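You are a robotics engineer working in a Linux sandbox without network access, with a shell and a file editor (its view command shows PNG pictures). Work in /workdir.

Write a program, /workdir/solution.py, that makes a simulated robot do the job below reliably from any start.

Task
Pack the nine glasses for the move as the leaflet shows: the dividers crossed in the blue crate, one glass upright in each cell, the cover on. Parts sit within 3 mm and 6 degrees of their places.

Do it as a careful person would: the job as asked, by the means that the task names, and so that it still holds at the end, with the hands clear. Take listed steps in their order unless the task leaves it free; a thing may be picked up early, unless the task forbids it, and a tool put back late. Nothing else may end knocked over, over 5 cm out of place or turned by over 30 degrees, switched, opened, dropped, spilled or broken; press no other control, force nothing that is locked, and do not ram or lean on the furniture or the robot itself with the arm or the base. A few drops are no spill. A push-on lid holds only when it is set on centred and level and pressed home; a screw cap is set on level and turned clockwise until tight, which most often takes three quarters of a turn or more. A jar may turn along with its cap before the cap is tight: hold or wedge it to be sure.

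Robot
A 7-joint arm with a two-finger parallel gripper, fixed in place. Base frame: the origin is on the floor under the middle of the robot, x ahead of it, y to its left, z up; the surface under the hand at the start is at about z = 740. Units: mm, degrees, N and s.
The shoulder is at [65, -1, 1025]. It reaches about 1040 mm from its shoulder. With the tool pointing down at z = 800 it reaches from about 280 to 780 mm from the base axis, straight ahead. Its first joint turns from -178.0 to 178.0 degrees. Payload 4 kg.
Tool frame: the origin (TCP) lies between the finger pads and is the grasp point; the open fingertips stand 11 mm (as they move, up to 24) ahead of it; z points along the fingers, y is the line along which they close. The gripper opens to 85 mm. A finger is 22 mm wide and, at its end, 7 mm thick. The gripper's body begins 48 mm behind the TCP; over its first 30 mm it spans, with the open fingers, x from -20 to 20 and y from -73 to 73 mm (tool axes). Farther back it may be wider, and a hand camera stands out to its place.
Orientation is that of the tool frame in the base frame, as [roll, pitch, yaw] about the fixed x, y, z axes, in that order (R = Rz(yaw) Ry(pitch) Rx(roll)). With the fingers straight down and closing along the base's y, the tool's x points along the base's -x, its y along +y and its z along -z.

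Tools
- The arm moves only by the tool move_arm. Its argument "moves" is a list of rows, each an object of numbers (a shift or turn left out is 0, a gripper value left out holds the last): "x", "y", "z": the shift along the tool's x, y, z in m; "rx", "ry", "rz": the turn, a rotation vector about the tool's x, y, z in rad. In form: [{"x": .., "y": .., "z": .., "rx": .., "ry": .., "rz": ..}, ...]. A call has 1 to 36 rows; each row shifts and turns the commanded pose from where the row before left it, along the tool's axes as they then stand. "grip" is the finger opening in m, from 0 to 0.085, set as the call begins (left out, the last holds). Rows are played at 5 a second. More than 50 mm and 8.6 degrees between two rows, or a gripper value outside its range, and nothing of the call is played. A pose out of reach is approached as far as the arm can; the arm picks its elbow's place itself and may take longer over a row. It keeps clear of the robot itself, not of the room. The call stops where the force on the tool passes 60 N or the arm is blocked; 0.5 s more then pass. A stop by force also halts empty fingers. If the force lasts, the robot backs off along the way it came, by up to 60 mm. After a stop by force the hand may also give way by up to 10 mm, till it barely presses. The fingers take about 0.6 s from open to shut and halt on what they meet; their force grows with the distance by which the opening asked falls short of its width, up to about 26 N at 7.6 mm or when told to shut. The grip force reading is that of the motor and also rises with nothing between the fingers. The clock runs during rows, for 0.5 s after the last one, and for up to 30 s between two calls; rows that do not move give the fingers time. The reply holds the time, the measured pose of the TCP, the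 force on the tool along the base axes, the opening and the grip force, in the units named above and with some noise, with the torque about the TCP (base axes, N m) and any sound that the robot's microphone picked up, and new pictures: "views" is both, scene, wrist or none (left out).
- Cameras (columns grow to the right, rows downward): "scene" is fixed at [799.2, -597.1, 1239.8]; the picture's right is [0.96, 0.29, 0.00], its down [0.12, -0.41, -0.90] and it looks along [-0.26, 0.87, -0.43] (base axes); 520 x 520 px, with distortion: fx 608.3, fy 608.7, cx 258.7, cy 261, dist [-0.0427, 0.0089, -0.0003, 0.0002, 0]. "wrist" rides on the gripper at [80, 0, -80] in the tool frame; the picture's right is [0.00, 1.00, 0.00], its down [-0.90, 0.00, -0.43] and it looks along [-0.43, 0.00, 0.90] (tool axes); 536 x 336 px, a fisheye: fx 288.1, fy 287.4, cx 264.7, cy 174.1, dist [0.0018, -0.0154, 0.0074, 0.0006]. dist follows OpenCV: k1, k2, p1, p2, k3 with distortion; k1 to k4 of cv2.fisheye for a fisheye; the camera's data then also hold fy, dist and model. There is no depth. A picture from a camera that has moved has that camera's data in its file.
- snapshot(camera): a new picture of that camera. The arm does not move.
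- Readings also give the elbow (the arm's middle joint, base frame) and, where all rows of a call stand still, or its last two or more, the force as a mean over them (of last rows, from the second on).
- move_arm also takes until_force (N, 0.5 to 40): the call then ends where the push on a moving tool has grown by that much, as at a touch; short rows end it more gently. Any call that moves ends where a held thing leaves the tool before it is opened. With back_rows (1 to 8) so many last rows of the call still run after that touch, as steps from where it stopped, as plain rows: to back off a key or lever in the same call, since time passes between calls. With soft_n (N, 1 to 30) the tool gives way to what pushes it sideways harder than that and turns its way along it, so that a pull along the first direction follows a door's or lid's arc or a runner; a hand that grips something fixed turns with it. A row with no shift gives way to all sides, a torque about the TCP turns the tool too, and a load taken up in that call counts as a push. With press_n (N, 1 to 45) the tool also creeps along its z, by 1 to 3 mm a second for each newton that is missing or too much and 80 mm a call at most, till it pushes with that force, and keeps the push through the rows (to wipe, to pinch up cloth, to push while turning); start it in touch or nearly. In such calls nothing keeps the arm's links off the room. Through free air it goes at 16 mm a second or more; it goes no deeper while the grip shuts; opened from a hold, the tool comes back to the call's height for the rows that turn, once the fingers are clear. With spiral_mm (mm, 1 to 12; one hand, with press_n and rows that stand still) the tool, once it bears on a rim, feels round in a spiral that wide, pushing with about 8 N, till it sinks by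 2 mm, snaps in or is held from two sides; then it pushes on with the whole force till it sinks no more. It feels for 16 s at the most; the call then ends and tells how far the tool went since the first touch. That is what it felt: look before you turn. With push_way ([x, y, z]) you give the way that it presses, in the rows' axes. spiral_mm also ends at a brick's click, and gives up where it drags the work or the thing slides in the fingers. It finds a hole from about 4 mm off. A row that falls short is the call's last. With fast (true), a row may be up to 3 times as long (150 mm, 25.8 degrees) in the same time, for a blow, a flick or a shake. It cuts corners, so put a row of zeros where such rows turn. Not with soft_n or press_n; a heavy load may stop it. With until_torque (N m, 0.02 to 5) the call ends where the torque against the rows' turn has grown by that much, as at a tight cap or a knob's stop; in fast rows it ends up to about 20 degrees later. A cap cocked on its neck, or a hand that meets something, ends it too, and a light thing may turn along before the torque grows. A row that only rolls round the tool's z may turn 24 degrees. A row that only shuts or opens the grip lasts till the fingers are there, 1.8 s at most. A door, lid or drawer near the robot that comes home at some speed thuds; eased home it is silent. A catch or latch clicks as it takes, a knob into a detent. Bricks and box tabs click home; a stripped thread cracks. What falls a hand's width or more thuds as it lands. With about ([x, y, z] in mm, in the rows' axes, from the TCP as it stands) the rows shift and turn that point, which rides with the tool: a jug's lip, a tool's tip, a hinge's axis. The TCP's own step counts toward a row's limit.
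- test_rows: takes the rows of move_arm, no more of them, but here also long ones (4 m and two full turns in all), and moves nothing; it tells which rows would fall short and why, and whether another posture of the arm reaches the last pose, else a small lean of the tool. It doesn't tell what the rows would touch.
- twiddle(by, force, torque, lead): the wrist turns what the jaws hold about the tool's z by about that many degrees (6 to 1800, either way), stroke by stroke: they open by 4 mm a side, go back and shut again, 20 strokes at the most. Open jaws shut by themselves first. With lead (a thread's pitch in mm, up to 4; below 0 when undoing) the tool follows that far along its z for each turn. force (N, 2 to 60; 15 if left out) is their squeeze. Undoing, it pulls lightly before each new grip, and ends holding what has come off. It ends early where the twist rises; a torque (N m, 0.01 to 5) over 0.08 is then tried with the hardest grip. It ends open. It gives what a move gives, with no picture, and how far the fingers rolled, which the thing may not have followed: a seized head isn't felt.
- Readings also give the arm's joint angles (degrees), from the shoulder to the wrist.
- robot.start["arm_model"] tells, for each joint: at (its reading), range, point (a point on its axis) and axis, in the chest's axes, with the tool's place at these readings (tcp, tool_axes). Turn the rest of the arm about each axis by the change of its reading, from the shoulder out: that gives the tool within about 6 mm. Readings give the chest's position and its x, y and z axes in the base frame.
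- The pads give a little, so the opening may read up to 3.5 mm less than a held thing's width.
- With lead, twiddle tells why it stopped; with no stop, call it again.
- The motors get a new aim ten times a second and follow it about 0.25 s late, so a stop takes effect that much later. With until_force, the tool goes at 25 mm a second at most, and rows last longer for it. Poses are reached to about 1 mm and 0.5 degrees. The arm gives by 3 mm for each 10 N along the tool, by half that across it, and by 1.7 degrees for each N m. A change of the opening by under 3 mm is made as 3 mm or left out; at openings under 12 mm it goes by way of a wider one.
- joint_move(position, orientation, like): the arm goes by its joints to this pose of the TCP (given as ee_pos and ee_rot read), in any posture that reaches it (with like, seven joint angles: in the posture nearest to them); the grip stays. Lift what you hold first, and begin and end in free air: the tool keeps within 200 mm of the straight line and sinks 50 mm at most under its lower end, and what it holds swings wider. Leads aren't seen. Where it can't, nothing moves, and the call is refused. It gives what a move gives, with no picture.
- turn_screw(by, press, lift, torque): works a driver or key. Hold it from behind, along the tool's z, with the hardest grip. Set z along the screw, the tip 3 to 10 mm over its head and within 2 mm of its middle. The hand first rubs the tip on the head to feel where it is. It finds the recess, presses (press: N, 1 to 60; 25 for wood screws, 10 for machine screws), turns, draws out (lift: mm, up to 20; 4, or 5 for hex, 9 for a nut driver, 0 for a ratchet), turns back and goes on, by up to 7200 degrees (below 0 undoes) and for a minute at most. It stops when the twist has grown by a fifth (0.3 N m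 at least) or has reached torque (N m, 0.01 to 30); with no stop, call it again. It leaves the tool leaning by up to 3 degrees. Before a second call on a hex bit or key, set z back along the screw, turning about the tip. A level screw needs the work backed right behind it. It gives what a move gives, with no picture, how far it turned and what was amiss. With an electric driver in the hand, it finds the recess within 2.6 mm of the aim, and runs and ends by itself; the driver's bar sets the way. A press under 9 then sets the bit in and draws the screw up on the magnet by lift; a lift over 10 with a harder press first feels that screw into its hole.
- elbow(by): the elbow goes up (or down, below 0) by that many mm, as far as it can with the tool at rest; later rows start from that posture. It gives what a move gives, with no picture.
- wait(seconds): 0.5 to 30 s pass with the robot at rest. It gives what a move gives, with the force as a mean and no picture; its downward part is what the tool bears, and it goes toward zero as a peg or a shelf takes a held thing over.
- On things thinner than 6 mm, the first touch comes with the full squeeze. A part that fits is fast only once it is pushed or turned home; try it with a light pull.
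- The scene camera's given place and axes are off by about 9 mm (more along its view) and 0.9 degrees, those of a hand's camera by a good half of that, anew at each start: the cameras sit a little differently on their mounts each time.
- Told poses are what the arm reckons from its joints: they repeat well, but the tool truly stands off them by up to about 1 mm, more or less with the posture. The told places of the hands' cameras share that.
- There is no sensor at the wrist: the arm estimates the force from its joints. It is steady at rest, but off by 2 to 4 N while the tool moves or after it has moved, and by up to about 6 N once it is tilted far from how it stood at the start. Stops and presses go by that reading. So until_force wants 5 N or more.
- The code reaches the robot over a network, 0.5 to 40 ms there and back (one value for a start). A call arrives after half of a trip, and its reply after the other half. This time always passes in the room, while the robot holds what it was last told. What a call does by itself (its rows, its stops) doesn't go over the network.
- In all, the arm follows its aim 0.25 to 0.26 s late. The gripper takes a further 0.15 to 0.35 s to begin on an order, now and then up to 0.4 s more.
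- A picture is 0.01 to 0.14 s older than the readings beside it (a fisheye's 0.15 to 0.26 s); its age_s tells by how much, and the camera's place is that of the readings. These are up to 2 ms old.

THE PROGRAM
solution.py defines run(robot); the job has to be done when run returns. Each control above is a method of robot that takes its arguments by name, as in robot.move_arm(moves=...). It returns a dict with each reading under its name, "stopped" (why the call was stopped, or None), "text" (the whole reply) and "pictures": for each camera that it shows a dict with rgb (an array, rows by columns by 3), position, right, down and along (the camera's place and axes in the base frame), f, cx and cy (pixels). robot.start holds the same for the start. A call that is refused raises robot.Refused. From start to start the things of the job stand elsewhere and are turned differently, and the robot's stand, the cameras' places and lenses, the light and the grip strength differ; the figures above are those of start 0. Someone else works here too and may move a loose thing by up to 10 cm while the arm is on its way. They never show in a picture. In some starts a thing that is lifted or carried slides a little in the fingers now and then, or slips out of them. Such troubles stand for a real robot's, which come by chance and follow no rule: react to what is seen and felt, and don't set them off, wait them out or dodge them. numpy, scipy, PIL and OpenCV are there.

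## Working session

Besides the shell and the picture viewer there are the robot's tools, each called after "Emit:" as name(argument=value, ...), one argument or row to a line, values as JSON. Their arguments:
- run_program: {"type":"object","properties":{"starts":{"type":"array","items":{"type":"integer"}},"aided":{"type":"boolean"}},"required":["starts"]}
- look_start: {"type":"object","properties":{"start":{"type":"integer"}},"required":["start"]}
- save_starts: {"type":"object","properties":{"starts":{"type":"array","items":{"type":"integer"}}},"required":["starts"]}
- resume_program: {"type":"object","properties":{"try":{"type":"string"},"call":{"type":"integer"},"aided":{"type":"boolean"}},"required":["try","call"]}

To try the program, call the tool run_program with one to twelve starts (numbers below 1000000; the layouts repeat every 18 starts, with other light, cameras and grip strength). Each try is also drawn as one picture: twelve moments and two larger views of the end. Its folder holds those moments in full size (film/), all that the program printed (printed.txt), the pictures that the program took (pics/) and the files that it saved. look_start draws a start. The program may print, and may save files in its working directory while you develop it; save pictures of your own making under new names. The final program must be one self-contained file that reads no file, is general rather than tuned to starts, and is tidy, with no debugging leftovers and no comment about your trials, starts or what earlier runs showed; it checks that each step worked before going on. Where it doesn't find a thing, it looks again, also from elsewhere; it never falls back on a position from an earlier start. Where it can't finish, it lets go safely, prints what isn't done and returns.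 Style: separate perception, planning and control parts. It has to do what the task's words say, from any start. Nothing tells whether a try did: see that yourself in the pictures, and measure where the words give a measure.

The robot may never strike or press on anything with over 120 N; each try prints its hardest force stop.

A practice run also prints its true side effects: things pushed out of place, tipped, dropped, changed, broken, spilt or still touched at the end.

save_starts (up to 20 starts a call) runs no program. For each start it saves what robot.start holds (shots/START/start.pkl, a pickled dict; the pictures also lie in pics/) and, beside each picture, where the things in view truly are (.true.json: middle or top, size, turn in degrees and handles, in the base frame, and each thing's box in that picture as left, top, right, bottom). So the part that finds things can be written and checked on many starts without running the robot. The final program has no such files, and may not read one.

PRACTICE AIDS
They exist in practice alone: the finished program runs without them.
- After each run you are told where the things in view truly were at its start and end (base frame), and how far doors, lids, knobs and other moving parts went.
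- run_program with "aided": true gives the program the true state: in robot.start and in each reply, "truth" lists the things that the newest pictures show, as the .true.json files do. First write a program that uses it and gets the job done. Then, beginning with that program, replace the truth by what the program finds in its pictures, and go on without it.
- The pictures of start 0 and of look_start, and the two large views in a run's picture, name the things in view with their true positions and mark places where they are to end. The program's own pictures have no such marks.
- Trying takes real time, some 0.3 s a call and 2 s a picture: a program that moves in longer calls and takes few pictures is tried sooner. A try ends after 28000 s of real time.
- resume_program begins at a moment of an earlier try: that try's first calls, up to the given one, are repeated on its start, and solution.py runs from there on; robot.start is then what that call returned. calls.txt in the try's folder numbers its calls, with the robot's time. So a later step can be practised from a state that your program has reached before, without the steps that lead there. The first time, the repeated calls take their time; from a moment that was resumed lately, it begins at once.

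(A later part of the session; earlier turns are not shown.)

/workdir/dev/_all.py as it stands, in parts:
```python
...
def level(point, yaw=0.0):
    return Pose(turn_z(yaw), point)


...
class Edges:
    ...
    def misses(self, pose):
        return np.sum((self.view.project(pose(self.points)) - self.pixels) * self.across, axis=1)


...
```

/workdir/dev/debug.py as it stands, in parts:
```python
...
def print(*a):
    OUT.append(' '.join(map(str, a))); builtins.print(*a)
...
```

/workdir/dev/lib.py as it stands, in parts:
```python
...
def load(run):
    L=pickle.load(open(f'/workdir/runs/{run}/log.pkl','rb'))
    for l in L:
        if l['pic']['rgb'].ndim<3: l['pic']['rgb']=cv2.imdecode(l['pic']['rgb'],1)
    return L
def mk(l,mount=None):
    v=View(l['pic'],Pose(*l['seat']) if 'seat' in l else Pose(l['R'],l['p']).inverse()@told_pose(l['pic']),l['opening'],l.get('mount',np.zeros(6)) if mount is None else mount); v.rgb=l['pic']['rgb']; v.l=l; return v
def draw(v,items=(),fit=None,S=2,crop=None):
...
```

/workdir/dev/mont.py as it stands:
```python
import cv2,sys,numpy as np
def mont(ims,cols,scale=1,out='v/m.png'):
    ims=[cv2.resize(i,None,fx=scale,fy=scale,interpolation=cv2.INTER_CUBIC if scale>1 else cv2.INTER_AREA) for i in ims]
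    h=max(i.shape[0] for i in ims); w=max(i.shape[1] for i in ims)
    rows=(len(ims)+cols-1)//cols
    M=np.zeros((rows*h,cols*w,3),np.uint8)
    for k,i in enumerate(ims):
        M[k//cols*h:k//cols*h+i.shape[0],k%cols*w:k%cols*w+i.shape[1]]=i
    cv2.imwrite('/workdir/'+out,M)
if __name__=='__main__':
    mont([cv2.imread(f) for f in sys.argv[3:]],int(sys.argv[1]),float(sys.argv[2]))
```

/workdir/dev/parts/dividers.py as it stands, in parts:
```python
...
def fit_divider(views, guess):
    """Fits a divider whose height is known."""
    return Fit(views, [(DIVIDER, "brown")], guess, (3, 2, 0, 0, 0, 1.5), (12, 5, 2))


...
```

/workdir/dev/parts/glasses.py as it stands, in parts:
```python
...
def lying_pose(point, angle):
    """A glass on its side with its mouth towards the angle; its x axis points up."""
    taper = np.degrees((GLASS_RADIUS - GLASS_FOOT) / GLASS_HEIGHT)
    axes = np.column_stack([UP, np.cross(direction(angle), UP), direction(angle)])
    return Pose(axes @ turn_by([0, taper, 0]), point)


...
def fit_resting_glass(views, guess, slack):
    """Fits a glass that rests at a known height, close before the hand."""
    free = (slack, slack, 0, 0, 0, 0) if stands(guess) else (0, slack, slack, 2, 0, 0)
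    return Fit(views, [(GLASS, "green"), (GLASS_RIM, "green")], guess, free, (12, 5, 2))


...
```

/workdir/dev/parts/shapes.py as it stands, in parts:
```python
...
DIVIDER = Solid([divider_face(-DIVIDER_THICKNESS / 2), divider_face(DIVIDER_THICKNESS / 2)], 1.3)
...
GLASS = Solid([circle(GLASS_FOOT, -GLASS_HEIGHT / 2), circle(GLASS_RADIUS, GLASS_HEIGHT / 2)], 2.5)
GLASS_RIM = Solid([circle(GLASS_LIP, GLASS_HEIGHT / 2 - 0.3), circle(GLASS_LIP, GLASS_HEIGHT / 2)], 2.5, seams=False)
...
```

```bash
cd /workdir; grep -h "the part is not betwe" runs/009_start*/out.txt | grep fit | awk '{print $2}' | sort -n | tr '\n' ' '; echo; grep -h "CELL\|COVER" runs/009_start*/out.txt | cut -c1-120; grep -h "top " runs/009_start*/out.txt | tr '\n' ' '
```

```text
0.10 0.12 0.14 0.14 0.14 0.14 0.16 0.16 0.16 0.16 0.16 0.17 0.17 0.17 0.17 0.17 0.17 0.18 0.20 0.20 0.20 0.22 0.27 0.30 0.30 0.30 0.31 0.31 0.32 0.34 0.39 0.40 0.41 0.41 0.41 0.41 0.42 0.43 0.44 0.45 0.45 0.46 0.47 0.47 0.48 0.49 0.49 0.50 0.50 0.51 0.51 0.52 0.53 0.53 0.53 0.54 0.55 0.56 0.56 0.56 0.57 0.58 0.59 0.59 0.59 0.60 0.60 0.61 0.61 0.62 0.62 0.63 0.63 0.63 0.64 0.64 0.65 0.66 0.67 0.67 0.67 0.68 0.68 0.68 0.68 0.68 0.68 0.69 0.69 0.69 0.70 0.70 0.70 0.71 0.71 0.71 0.71 0.71 0.72 0.75 0.77 0.79 0.80 0.81 0.81 0.86 0.87 0.88 0.89 0.90 0.90 0.91 0.92 0.93 0.98 0.99 1.00 1.00 
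      CELL 0 views 1 seen [ 1.4 -0.5] 1.5 true [0.9 0.1] 0.9
      CELL 1 views 1 seen [0.3 0.3] 0.4 true [-0.   0.2] 0.2
      CELL 2 views 1 seen [ 1.3 -0.1] 1.3 true [1.1 0.1] 1.1
      CELL 3 views 1 seen [-0.6 -1. ] 1.2 true [-1.  -0.9] 1.4
      CELL 4 views 1 seen [0.9 0.3] 0.9 true [0. 1.] 1.0
      CELL 5 views 1 seen [ 0.5 -0.2] 0.5 true [ 0.1 -0. ] 0.1
      CELL 6 views 1 seen [ 0.5 -0.6] 0.8 true [-0.1 -0. ] 0.1
      CELL 7 views 1 seen [-0.2 -0.2] 0.3 true [-1.1 -0.1] 1.1
      CELL 8 views 1 seen [0.7 0.2] 0.7 true [ 0.1 -0.1] 0.2
      CELL 0 views 2 seen [ 0.7 -1.1] 1.3 true [1.  0.1] 1.0
      CELL 1 views 2 seen [-0.7  0.2] 0.7 true [0.1 1.1] 1.1
      CELL 2 views 2 seen [0. 0.] 0.1 true [ 1.1 -0. ] 1.1
      CELL 3 views 2 seen [-1.  -1.1] 1.5 true [-1.1 -0.9] 1.4
      CELL 4 views 2 seen [0.  0.6] 0.6 true [1. 1.] 1.4
      CELL 5 views 2 seen [-0.5  0.1] 0.5 true [ 0.1 -0.1] 0.1
      CELL 6 views 2 seen [ 0.4 -0.3] 0.5 true [-0.1  0. ] 0.1
      CELL 7 views 2 seen [-0.8  0.5] 0.9 true [-1.1 -0.1] 1.1
      CELL 8 views 2 seen [0.  0.9] 0.9 true [-0.  -0.1] 0.1
      COVER (array([-0.5,  1. , -0.4]), np.float64(0.2)) truth [-0.7  0.7 49. ]
      CELL 0 views 1 seen [-0.2  0. ] 0.2 true [-1.2 -0.9] 1.4
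      CELL 1 views 1 seen [ 0.5 -0.2] 0.5 true [-1.  -0.9] 1.3
      CELL 2 views 1 seen [-2.3 -0.6] 2.4 true [-2.9 -1. ] 3.0
      CELL 2 views 1 seen [-1.3 -1.3] 1.8 true [-1.9 -0.9] 2.1
      CELL 2 views 1 seen [-0.4 -0.8] 0.9 true [-0.9 -0.9] 1.3
      CELL 3 views 1 seen [ 0.6 -0.1] 0.6 true [-0.1 -0.9] 0.9
      CELL 4 views 1 seen [-0.9  1.3] 1.6 true [-2.  1.] 2.2
      CELL 4 views 1 seen [ 0.4 -1.7] 1.8 true [-1. -2.] 2.2
      CELL 4 views 1 seen [0.3 0.6] 0.7 true [ 0. -1.] 1.0
      CELL 5 views 1 seen [-0.6 -0.5] 0.7 true [-1.  -1.1] 1.4
      CELL 6 views 1 seen [-0.5 -0.1] 0.5 true [-2.1 -1. ] 2.4
      CELL 7 views 1 seen [-0.1 -0.1] 0.1 true [-1.  -1.1] 1.5
      CELL 8 views 1 seen [-0.4 -0.2] 0.5 true [-0.9 -1.1] 1.5
      CELL 0 views 2 seen [-0.5 -0.7] 0.8 true [-1.1 -0.9] 1.4
      CELL 1 views 2 seen [-0.5 -0.5] 0.7 true [-1.  -0.9] 1.3
      CELL 2 views 2 seen [-1.7 -0.1] 1.7 true [-0.9 -0.9] 1.3
      CELL 3 views 2 seen [ 0.3 -0.4] 0.5 true [-0.1 -1. ] 1.0
      CELL 4 views 2 seen [0.4 0.2] 0.4 true [ 0. -1.] 1.0
      CELL 5 views 2 seen [-1.3 -0. ] 1.3 true [-0.9 -1. ] 1.4
      CELL 6 views 2 seen [-0.5 -0.1] 0.5 true [-2.1 -1.1] 2.4
      CELL 7 views 2 seen [-0.5  0.5] 0.7 true [-1.  -1.1] 1.5
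      CELL 8 views 2 seen [-1.1  0.5] 1.2 true [-0.9 -1.1] 1.5
      COVER (array([ 0.3, -0.2, -0.4]), np.float64(0.7)) truth [ 0.7 -0.7 49. ]
      CELL 0 views 1 seen [-0.1 -0.1] 0.1 true [-0.2 -0.9] 0.9
      CELL 1 views 1 seen [ 0.4 -0.7] 0.8 true [-0.  -0.8] 0.8
      CELL 2 views 1 seen [ 5.2 -0.1] 5.2 true [ 5.1 -0.9] 5.2
      CELL 2 views 1 seen [1.2 0.3] 1.3 true [1.1 1.1] 1.6
      CELL 3 views 1 seen [-0.8  0.7] 1.1 true [-0.2 -0.1] 0.2
      CELL 4 views 1 seen [ 0.1 -0.6] 0.7 true [ 0. -1.] 1.0
      CELL 5 views 1 seen [-0.7 -1. ] 1.2 true [-0.9 -1. ] 1.3
      CELL 6 views 1 seen [-1.   0.1] 1.0 true [-1.1 -1.2] 1.6
      CELL 7 views 1 seen [-0.4  0.6] 0.7 true [-1.  -0.2] 1.0
      CELL 8 views 1 seen [1.  0.2] 1.0 true [ 0.2 -0.1] 0.2
      CELL 0 views 2 seen [-0.3 -1.6] 1.7 true [-0.1 -0.9] 0.9
      CELL 1 views 2 seen [-1.  -0.9] 1.3 true [ 0.  -0.9] 0.9
      CELL 2 views 2 seen [-0.4  1.4] 1.4 true [1.1 1.1] 1.6
      CELL 3 views 2 seen [-0.6 -0.3] 0.6 true [-0.1  0. ] 0.1
      CELL 4 views 2 seen [-1.  -0.4] 1.1 true [ 0. -1.] 1.0
      CELL 5 views 2 seen [-2.  -0.6] 2.1 true [-0.9 -1. ] 1.4
      CELL 5 views 1 seen [0.  0.6] 0.6 true [ 1.1 -1. ] 1.5
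      CELL 6 views 2 seen [-0.3 -0.6] 0.7 true [-1.1 -1.1] 1.6
      CELL 7 views 2 seen [-0.9  1.3] 1.6 true [-1.  -0.1] 1.0
      CELL 8 views 2 seen [0.1 1.2] 1.3 true [ 0.1 -0.1] 0.2
      COVER (array([-0.6, -0.2,  0.4]), np.float64(0.4)) truth [ 0.  0. 49.]
      CELL 0 views 1 seen [0.1 1.4] 1.4 true [0.1 1.1] 1.1
      CELL 1 views 1 seen [-0.1  0.6] 0.6 true [-0.9  1.1] 1.4
      CELL 2 views 1 seen [0.6 0.9] 1.1 true [-0.9  0.9] 1.2
      CELL 3 views 1 seen [-0.7  0.6] 0.9 true [-2.   1.2] 2.3
      CELL 4 views 1 seen [-1.1 -0.4] 1.2 true [-2.  0.] 2.0
      CELL 5 views 1 seen [1.1 0.6] 1.3 true [0.  0.9] 0.9
      CELL 6 views 1 seen [0.2 0. ] 0.2 true [-1.1  0.1] 1.1
      CELL 7 views 1 seen [-0.   0.3] 0.3 true [-1.1 -0. ] 1.1
      CELL 8 views 1 seen [-0.2  0.8] 0.8 true [-1.1  0.9] 1.4
      CELL 0 views 2 seen [-0.7  0.6] 0.9 true [-0.9  1.1] 1.4
      CELL 1 views 2 seen [-1.4  0.3] 1.4 true [-0.9  1. ] 1.3
      CELL 2 views 2 seen [-1.   1.1] 1.5 true [-0.9  0.9] 1.2
      CELL 3 views 2 seen [-1.3  0.3] 1.3 true [-2.   1.1] 2.3
      CELL 4 views 2 seen [-2.  -0.2] 2.0 true [-2.  0.] 2.0
      CELL 0 views 3 seen [-1.   0.6] 1.2 true [-0.9  1.1] 1.5
      CELL 1 views 3 seen [-1.6  0.4] 1.7 true [-0.9  1. ] 1.3
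      CELL 2 views 3 seen [-1.2  1.1] 1.7 true [-0.9  0.9] 1.2
      CELL 3 views 3 seen [-1.6  0.4] 1.6 true [-2.   1.1] 2.3
      CELL 4 views 3 seen [-2.3 -0.2] 2.3 true [-2.  0.] 2.0
      CELL 0 views 3 seen [-0.8  0. ] 0.8 true [-0.9  1.1] 1.4
      CELL 1 views 3 seen [-1.4 -0.4] 1.5 true [-0.9  1. ] 1.3
      CELL 2 views 3 seen [-1.1  0.5] 1.2 true [-0.9  0.9] 1.2
      CELL 3 views 3 seen [-1.3 -0.2] 1.3 true [-2.   1.1] 2.3
      CELL 4 views 3 seen [-2.  -0.8] 2.2 true [-2.  0.] 2.0
      CELL 0 views 3 seen [-0.7  1. ] 1.2 true [-0.9  1.1] 1.4
      CELL 1 views 3 seen [-1.4  0.7] 1.5 true [-0.9  1. ] 1.3
      CELL 2 views 3 seen [-1.1  1.4] 1.8 true [-0.9  0.9] 1.2
      CELL 3 views 3 seen [-1.2  0.8] 1.5 true [-2.   1.1] 2.3
      CELL 4 views 3 seen [-1.9  0.2] 1.9 true [-2.  0.] 2.0
      CELL 5 views 3 seen [-0.2  1.5] 1.5 true [-0.   0.9] 0.9
      CELL 6 views 3 seen [0.  0.4] 0.4 true [-1.1  0.1] 1.1
      CELL 7 views 3 seen [-0.7  1.2] 1.4 true [-1.1  0. ] 1.1
      CELL 8 views 3 seen [-1.1  2. ] 2.3 true [-1.1  0.9] 1.4
      CELL 8 views 1 seen [ 2.3 -0.7] 2.4 true [ 1.  -1.1] 1.5
      CELL 8 views 1 seen [0.7 1.1] 1.3 true [ 0.9 -0.1] 0.9
      COVER (array([ 0.2, -0.7, -0.3]), np.float64(0.3)) truth [-0.7 -0.7 49. ]
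      CELL 0 views 1 seen [-0.9  0.4] 1.0 true [-1.8  0.1] 1.8
      CELL 1 views 1 seen [ 0.7 -0.4] 0.9 true [0.1 0. ] 0.1
      CELL 2 views 1 seen [-1.6 -0.1] 1.6 true [-2.9 -0.2] 2.9
      CELL 2 views 1 seen [-0.5 -1.2] 1.3 true [-1.9 -1.1] 2.2
      CELL 3 views 1 seen [-0.4 -0.8] 0.9 true [-0.9 -0.8] 1.2
      CELL 4 views 1 seen [-1.2  0.4] 1.3 true [-2.  0.] 2.0
      CELL 5 views 1 seen [-0.9  0.7] 1.1 true [-2.   0.8] 2.2
      CELL 6 views 1 seen [0.4 0. ] 0.4 true [-1.1  0.4] 1.2
      CELL 7 views 1 seen [ 0.9 -0.8] 1.2 true [-0.2 -1. ] 1.0
      CELL 0 views 1 seen [-0.1  0.5] 0.5 true [-0.9  0.1] 0.9
      CELL 1 views 1 seen [0.5 0.6] 0.8 true [0.1 1.1] 1.1
      CELL 2 views 1 seen [0.  0.4] 0.4 true [-0.9  1. ] 1.3
      CELL 3 views 1 seen [-1.5 -0.2] 1.5 true [-2.   0.2] 2.0
      CELL 3 views 1 seen [-0.7 -0.7] 1.0 true [-1.  -0.9] 1.4
      CELL 4 views 1 seen [-0.3  0.5] 0.6 true [-1.  1.] 1.4
      CELL 5 views 1 seen [ 0.7 -0.2] 0.7 true [ 0.1 -0.1] 0.1
      CELL 6 views 1 seen [0.4 0.4] 0.6 true [-0.1  0.1] 0.2
      CELL 7 views 1 seen [-0.3  0.3] 0.4 true [-1.2  0. ] 1.2
      CELL 8 views 1 seen [0.6 0.1] 0.6 true [ 0.1 -0.1] 0.2
      CELL 0 views 2 seen [-1.1 -0. ] 1.1 true [-0.9  1.1] 1.5
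      CELL 1 views 2 seen [-0.8  0.5] 1.0 true [0.1 1. ] 1.0
      CELL 2 views 2 seen [-1.9  0.6] 2.0 true [-0.9  0.9] 1.3
      CELL 2 views 1 seen [-0.8  0.9] 1.2 true [0.1 0. ] 0.1
      CELL 3 views 2 seen [-1.4 -1.3] 1.9 true [-1.1 -0.9] 1.4
      CELL 4 views 2 seen [-1.4  0.8] 1.6 true [-1.  1.] 1.4
      CELL 5 views 2 seen [-0.7  0.5] 0.8 true [ 0.1 -0.1] 0.1
      CELL 6 views 2 seen [-0.1  0.3] 0.4 true [-0.1 -0. ] 0.1
      CELL 7 views 2 seen [-1.1  0.7] 1.3 true [-1.1 -0.1] 1.1
      CELL 8 views 2 seen [-0.8  0.9] 1.2 true [ 0.  -0.1] 0.1
      COVER (array([-0.3, -0.5,  0.2]), np.float64(0.1)) truth [ 0.  0. 49.]
      top 0.83 [-0.   0.3  0.2] 0.2       top 0.65 [0.  0.9 0.9] 0.3       top 0.80 [ 0.  -0.7  0.1] 0.1       top 0.62 [ 0.  -0.1 -0.1] 0.4       top 0.79 [0.  0.  0.7] 0.3       top 0.68 [0.  0.6 0.4] 0.5       top 0.81 [0.  0.7 0.3] 0.2       top 0.82 [-0.   0.5  0.3] 0.2       top 0.67 [-0.   1.1  0.7] 0.3       top 0.00 [0. 0. 0.] 0.0       top 0.60 [-0.  -0.6  1.7] 0.1       top 0.58 [-0.   0.4  0.4] 1.6       top 0.64 [ 0.  -0.6  0.4] 0.5       top 0.85 [ 0.   1.  -0.5] 0.2       top 0.74 [-0.   0.7 -0.2] 0.3       top 0.93 [ 0.  -0.   0.7] 0.2       top 0.91 [ 0.   0.  -0.6] 0.1       top 0.81 [ 0.   0.  -0.7] 0.5       top 0.73 [ 0.   0.2 -0.1] 0.3       top 0.89 [-0.  -0.2 -0.5] 0.4       top 0.87 [ 0.   0.4 -0.4] 0.3       top 0.88 [ 0.  -0.1  0.4] 0.4       top 0.75 [ 0.   0.2 -0.4] 0.4       top 0.91 [ 0.   0.3 -0.8] 0.4       top 0.91 [ 0.   0.5 -0.6] 0.4 
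```

```bash
cd /workdir; for s in 6 8 9; do echo == $s; grep -B3 "^glass\|^checking" runs/009_start$s/out.txt | cut -c1-190 | head -50; done; grep -B8 -A6 "^divider" runs/009_start5/out.txt | cut -c1-250;  grep "crate \[.*mount" runs/009_start5/out.txt
```

```text
== 6
    #44 call 167 pack_glass/advance_glass/insert_glass/hold_glass 
      fit 0.54 [the glass is not betwe] in crate [-167.2   55.7  -13.6] up [0. 0.] - truth [1.2 0.5 0.3] tilt 0
    call 168 t=241.9 pack_glass/advance_glass/insert_glass/carry p=[429.7, 430.6, 925.0] F=[0.2, -1.6, 0.7] op=35.0 stop=stopped in row 5: the held thing left the tool; the commande 
glass 2: the part slipped out of the fingers
--
    call 342 t=493.1 pack_glass/advance_glass/bring_over/take_glass/take p=[191.5, 628.1, 773.1] F=[-0.3, -1.1, 0.9] op=62.3 stop=None 
    #89 call 343 pack_glass/advance_glass/bring_over/take_glass/take 
      fit 0.16 [the part is not betwee] in crate [-475.8   26.9  -40.8] up [57.3  0. ] - truth [ 0.1 -0.4  0.2] tilt 89
glass 9: the part is not between the fingers
--
    call 427 t=629.8 check_cells/shift_glass/take_glass/take p=[507.2, 273.9, 832.9] F=[0.1, -0.6, 0.8] op=66.5 stop=None 
    #112 call 428 check_cells/shift_glass/take_glass/take JOINTS [8.1, 49.4, -42.0, 86.1, 36.4, 58.8, 30.6] model [ 0.  51.2 58.5]
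      fit 0.17 [the part is not betwee] in crate [-2.5 -0.1 -8.6] up [0. 0.] - truth [0.6 0.7 0.3] tilt 0
checking the cells: the part is not between the fingers
--
    call 438 t=654.6 check_cells/shift_glass/take_glass/take p=[507.1, 273.6, 833.6] F=[-0.1, 0.6, 1.1] op=66.5 stop=None 
    #117 call 439 check_cells/shift_glass/take_glass/take JOINTS [7.9, 49.4, -42.6, 86.2, 37.0, 59.1, 30.3] model [ 0.2 51.2 58.5]
      fit 0.16 [the part is not betwee] in crate [-2.6  0.1 -8.6] up [0. 0.] - truth [0.7 0.7 0.3] tilt 0
checking the cells: the part is not between the fingers
--
    call 449 t=679.7 check_cells/shift_glass/take_glass/take p=[506.6, 274.2, 832.5] F=[0.6, -0.1, 0.6] op=66.5 stop=None 
    #122 call 450 check_cells/shift_glass/take_glass/take JOINTS [6.9, 50.3, -44.5, 86.1, 38.5, 59.7, 28.9] model [ 0.2 51.2 58.4]
      fit 0.14 [the part is not betwee] in crate [-2.6 -0.3 -8.6] up [0. 0.] - truth [0.3 0.8 0.3] tilt 0
checking the cells: the part is not between the fingers
== 8
      top 0.87 [ 0.   0.4 -0.4] 0.3
    #37 call 133 pack_glass/advance_glass/insert_glass/close_in/go 
      fit 0.03 [the glass has moved] in crate [-152.5  -21.5  -13.6] up [0. 0.] - truth [48.9 45.3 -0.9] tilt 0
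glass 1: the glass has moved
--
    call 344 t=497.0 pack_glass/advance_glass/bring_over/take_glass/take p=[191.0, 562.2, 772.2] F=[1.4, -0.2, 0.0] op=62.3 stop=None 
    #90 call 345 pack_glass/advance_glass/bring_over/take_glass/take 
      fit 0.17 [the part is not betwee] in crate [-477.6   30.4  -40.8] up [57.3 -0. ] - truth [-1.1 -1.5 -1. ] tilt 90
glass 9: the part is not between the fingers
--
    call 367 t=536.8 pack_glass/advance_glass/bring_over/take_glass/take p=[191.2, 563.7, 773.1] F=[1.8, 0.0, 0.5] op=62.3 stop=None 
    #100 call 368 pack_glass/advance_glass/bring_over/take_glass/take 
      fit 0.10 [the part is not betwee] in crate [-477.6   29.5  -40.8] up [57.3  0. ] - truth [-0.8 -1.8 -1. ] tilt 90
glass 9: the part is not between the fingers
--
    call 393 t=581.0 pack_glass/advance_glass/bring_over/take_glass/take p=[190.5, 563.3, 773.0] F=[0.2, 0.3, 0.9] op=62.3 stop=None 
    #110 call 394 pack_glass/advance_glass/bring_over/take_glass/take 
      fit 0.16 [the part is not betwee] in crate [-476.8   28.9  -40.8] up [57.3  0. ] - truth [-1.2 -1.9 -1. ] tilt 90
glass 9: the part is not between the fingers
--
    call 417 t=621.5 pack_glass/advance_glass/bring_over/take_glass/take p=[190.7, 563.4, 771.8] F=[1.4, 1.2, -0.1] op=62.3 stop=None 
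    #120 call 418 pack_glass/advance_glass/bring_over/take_glass/take 
      fit 0.12 [the part is not betwee] in crate [-478.    29.8  -40.8] up [57.3  0. ] - truth [-1.6 -1.  -1. ] tilt 90
glass 9: the part is not between the fingers
--
    call 440 t=662.1 pack_glass/advance_glass/bring_over/take_glass/take p=[191.6, 562.4, 772.7] F=[1.4, -0.4, 2.1] op=62.3 stop=None 
    #130 call 441 pack_glass/advance_glass/bring_over/take_glass/take 
      fit 0.16 [the part is not betwee] in crate [-477.6   30.4  -40.8] up [57.3  0. ] - truth [-1.1 -1.5 -1. ] tilt 90
glass 9: the part is not between the fingers
--
    call 463 t=702.1 pack_glass/advance_glass/bring_over/take_glass/take p=[191.0, 563.4, 772.7] F=[1.1, 0.4, 0.2] op=62.3 stop=None 
    #140 call 464 pack_glass/advance_glass/bring_over/take_glass/take JOINTS [62.8, 56.2, -27.2, 75.6, 27.3, 54.6, -140.1] model [  0.5  50.9 121.1]
      fit 0.17 [the part is not betwee] in crate [-477.6   28.6  -40.8] up [57.3  0. ] - truth [-1.5 -1.3 -1. ] tilt 90
glass 9: the part is not between the fingers
--
    call 487 t=744.1 pack_glass/advance_glass/bring_over/take_glass/take p=[191.2, 562.6, 773.1] F=[1.2, -0.1, -0.2] op=62.3 stop=None 
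    #150 call 488 pack_glass/advance_glass/bring_over/take_glass/take 
      fit 0.14 [the part is not betwee] in crate [-477.8   28.4  -40.8] up [57.3  0. ] - truth [-1.4 -1.4 -1. ] tilt 90
glass 9: the part is not between the fingers
--
    call 510 t=785.3 pack_glass/advance_glass/bring_over/take_glass/take p=[191.1, 563.6, 772.9] F=[1.1, -0.8, -0.1] op=62.3 stop=None 
    #160 call 511 pack_glass/advance_glass/bring_over/take_glass/take 
      fit 0.14 [the part is not betwee] in crate [-477.5   29.7  -40.8] up [57.3  0. ] - truth [-1.5 -1.  -1. ] tilt 90
glass 9: the part is not between the fingers
--
    call 533 t=824.3 pack_glass/advance_glass/bring_over/take_glass/take p=[190.4, 563.5, 773.6] F=[2.0, 0.9, 0.8] op=62.3 stop=None 
    #170 call 534 pack_glass/advance_glass/bring_over/take_glass/take 
      fit 0.16 [the part is not betwee] in crate [-477.4   29.2  -40.8] up [57.3  0. ] - truth [-1.3 -1.4 -1. ] tilt 90
glass 9: the part is not between the fingers
--
== 9
    call 319 t=464.4 pack_glass/advance_glass/bring_over/take_glass/take p=[127.6, 433.3, 772.9] F=[-0.1, 0.6, 1.5] op=62.6 stop=None 
    #81 call 320 pack_glass/advance_glass/bring_over/take_glass/take 
      fit 0.17 [the part is not betwee] in crate [-480.8 -107.2  -40.8] up [57.3 -0. ] - truth [-0.4 -0.2 -0.6] tilt 89
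glass 9: the part is not between the fingers
--
    call 339 SLOW 8.2 rows 14
    #90 call 340 pack_glass/advance_glass/insert_glass/close_in/go JOINTS [44.1, 42.3, -56.2, 103.4, 41.4, 57.8, -34.7] model [ 0.2 46.4  3. ]
      fit 0.10 [the glass has moved] in crate [-465.7 -104.5  -25.6] up [0. 0.] - truth [12.7 -7.5 14.6] tilt 89
glass 9: the glass has moved
--
    call 361 t=540.0 pack_glass/advance_glass/bring_over/take_glass/take p=[127.7, 433.3, 772.6] F=[-2.1, 1.4, 1.2] op=62.6 stop=None 
    #100 call 362 pack_glass/advance_glass/bring_over/take_glass/take JOINTS [59.7, 45.2, -32.3, 106.6, 36.7, 39.1, -157.8] model [  0.2  32.7 124.8]
      fit 0.20 [the part is not betwee] in crate [-479.5 -108.9  -40.8] up [57.3 -0. ] - truth [-0.4 -0.5 -0.6] tilt 89
glass 9: the part is not between the fingers
--
    call 384 t=580.7 pack_glass/advance_glass/bring_over/take_glass/take p=[128.6, 432.4, 772.9] F=[-1.3, -1.6, 2.0] op=62.6 stop=None 
    #110 call 385 pack_glass/advance_glass/bring_over/take_glass/take JOINTS [60.5, 44.7, -31.0, 106.9, 35.8, 38.6, -157.0] model [  0.4  32.4 125.4]
      fit 0.14 [the part is not betwee] in crate [-481.2 -108.4  -40.8] up [57.3  0. ] - truth [-0.8 -0.1 -0.6] tilt 89
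glass 9: the part is not between the fingers
--
    call 404 SLOW 7.7 rows 14
    #119 call 405 pack_glass/advance_glass/insert_glass/close_in/go JOINTS [38.4, 52.0, -72.1, 103.2, 54.0, 68.0, -45.4] model [ 0.  46.2  3.4]
      fit 0.11 [the glass has moved] in crate [-462.  -106.1  -25.6] up [0. 0.] - truth [ 13.8 -12.3  14.6] tilt 89
glass 9: the glass has moved
--
    call 426 t=654.8 pack_glass/advance_glass/bring_over/take_glass/take p=[128.3, 433.6, 773.5] F=[-1.3, -0.1, 2.2] op=62.6 stop=None 
    #129 call 427 pack_glass/advance_glass/bring_over/take_glass/take JOINTS [58.7, 45.5, -33.7, 106.7, 38.1, 39.6, -158.9] model [  0.2  32.5 124.8]
      fit 0.18 [the part is not betwee] in crate [-480.5 -108.1  -40.8] up [57.3 -0. ] - truth [-0.4  0.1 -0.6] tilt 89
glass 9: the part is not between the fingers
--
    call 449 t=696.3 pack_glass/advance_glass/bring_over/take_glass/take p=[128.4, 433.4, 772.8] F=[0.9, 0.2, 2.2] op=62.6 stop=None 
    #139 call 450 pack_glass/advance_glass/bring_over/take_glass/take JOINTS [60.0, 45.1, -31.7, 106.5, 36.1, 39.1, -157.0] model [  0.1  32.8 124.6]
      fit 0.20 [the part is not betwee] in crate [-481.7 -108.3  -40.8] up [57.3 -0. ] - truth [-0.9 -0.  -0.6] tilt 89
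glass 9: the part is not between the fingers
--
    call 472 t=738.1 pack_glass/advance_glass/bring_over/take_glass/take p=[128.4, 432.8, 773.2] F=[-1.5, 1.2, 2.2] op=62.6 stop=None 
    #149 call 473 pack_glass/advance_glass/bring_over/take_glass/take JOINTS [62.1, 43.8, -28.2, 107.0, 32.6, 37.3, -154.2] model [  0.   32.5 125. ]
      fit 0.17 [the part is not betwee] in crate [-480.3 -107.9  -40.8] up [57.3 -0. ] - truth [-0.5 -0.2 -0.6] tilt 89
glass 9: the part is not between the fingers
    #18 call 40 set_divider/take JOINTS [4.0, 49.0, -31.5, 90.1, 31.1, 50.0, -2.1] model [ 0.1 45.  22.5]
      fit 0.41 [the part is not betwee] in crate [174.3   0.3 -27.4] up [0. 0.] - truth [0.6 0.3 0.2] tilt 0
    #19 call 45 set_divider/align 
      fit 0.94 [the part does not sit ] in crate [ 1.  30.7 35.1] up [0.3 0. ] - truth [ 0.2 -0.5 -0.3] tilt 0
    call 48 t=87.6 set_divider/lower p=[431.2, 324.0, 798.7] F=[-1.5, -1.9, 0.2] op=4.1 stop=stopped in row 14: the force on the tool changed by as much  
    #20 call 55 set_divider/divider_in/look/go 
    #21 call 57 set_divider/divider_in/look/go 
      top 0.67 [-0.   1.1  0.7] 0.3
divider 2: no such divider is in sight
    #22 call 59 set_divider/check_crate/look_down/look/go 
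    #23 call 61 set_divider/divider_in/look/go 
    #24 call 63 set_divider/divider_in/look/go 
      top 0.00 [0. 0. 0.] 0.0
    #25 call 65 set_divider/next_divider/look_down/look/go 
    #26 call 67 set_divider/next_divider/look_down/look/go 
    crate [403.2 311.4 804.6] -45.02 mount [-5.1 -0.4 -5.1 -0.4  0.2  0.4] cover [391.5   4.3   4.6] dividers [(204, False), (174, True), (234, False), (143, False)]
    crate [402.6 311.1 804.6] -45.0 mount [-5.1 -0.4 -5.1 -0.4  0.2  0.4] cover None dividers []
```

```bash
cd /workdir/dev; grep -B14 "CELL 2 views 1 seen \[ 5.2" ../runs/009_start5/out.txt | cut -c1-200; python - <<'EOF'
from lib import *
ims=[]
for r,i in [('009_start6',89),('009_start6',112),('009_start8',90),('009_start5',18)]:
    L=load(r); l=L[i]; v=mk(l)
    T=min([t for t in l['truth'] if 'juice' in t['name'] or 'div' in t['name']],key=lambda t:np.linalg.norm(t['centre']-l['p']))
    if 'div' in T['name']: g=level(T['centre'],45); f=fit_divider([v],g); it=[(DIVIDER,f.pose)]
    else:
        g=level(T['centre']) if T['tilt']<45 else lying_pose(T['centre'],132)
        f=fit_resting_glass([v],g,3); it=[(GLASS,f.pose),(GLASS_RIM,f.pose)]
    print(f.match,[(round(float(np.sum(np.exp(-.5*e.misses(f.pose)**2))),1),e.expected) for e in f.edges])
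    ims.append(draw(v,it,f.edges,S=1))
mont(ims,2,1.5)
EOF
```

```text
    call 187 t=281.4 pack_glass/advance_glass/insert_glass/take_glass/take p=[216.3, 262.3, 827.9] F=[-2.9, -1.5, -0.2] op=66.2 stop=None 
    #54 call 188 pack_glass/advance_glass/insert_glass/take_glass/take JOINTS [33.9, 26.1, -32.5, 129.0, 26.8, 31.6, -27.2] model [ 0.  28.2  0.7]
      fit 0.64 [the part is not betwee] in crate [ -97.9 -165.7  -13.6] up [0. 0.] - truth [ 0.9  1.2 -0.1] tilt 0
    #55 call 191 pack_glass/advance_glass/insert_glass/hold_glass JOINTS [34.1, 26.1, -32.5, 129.0, 26.9, 31.6, -27.4] model [ 0.  28.2  0.6]
      fit 0.56 [the glass is not betwe] in crate [ -97.4 -165.8  -13.6] up [0. 0.] - truth [ 1.1  1.8 -0.1] tilt 0
    #56 call 194 pack_glass/advance_glass/insert_glass/align 
      fit 0.41 [the part does not sit ] in crate [57.3 57.4 79.9] up [-2.2  0.4] - truth [-2.2  0.9 -2.6] tilt 1
    #57 call 199 pack_glass/advance_glass/insert_glass/align 
      fit 0.50 [the part does not sit ] in crate [61.7 61.3 85.2] up [ 2.4 -0.1] - truth [ 0.4  0.7 -1.2] tilt 2
    #58 call 204 pack_glass/advance_glass/insert_glass/align 
      fit 0.43 [the part does not sit ] in crate [57.7 57.2 80.6] up [-2.1  0. ] - truth [-3.4  0.4 -3.8] tilt 0
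    call 209 t=307.0 pack_glass/advance_glass/insert_glass/lower p=[489.3, 310.3, 833.6] F=[-1.9, -0.6, 6.2] op=49.2 stop=None 
    #59 call 213 pack_glass/advance_glass/insert_glass 
      fit 0.94 [no glass stands in the] in crate [63.1 62.9 -8.6] up [0. 0.] - truth [ 0.7  0.9 -0.1] tilt 0
      CELL 2 views 1 seen [ 5.2 -0.1] 5.2 true [ 5.1 -0.9] 5.2
0.16781864685980336 [(79.9, 94), (5.0, 30)]
0.1798663501436376 [(19.8, 110), (12.3, 48)]
0.12900568816277164 [(68.4, 95), (4.0, 31)]
0.414252174985193 [(96.1, 232)]
```

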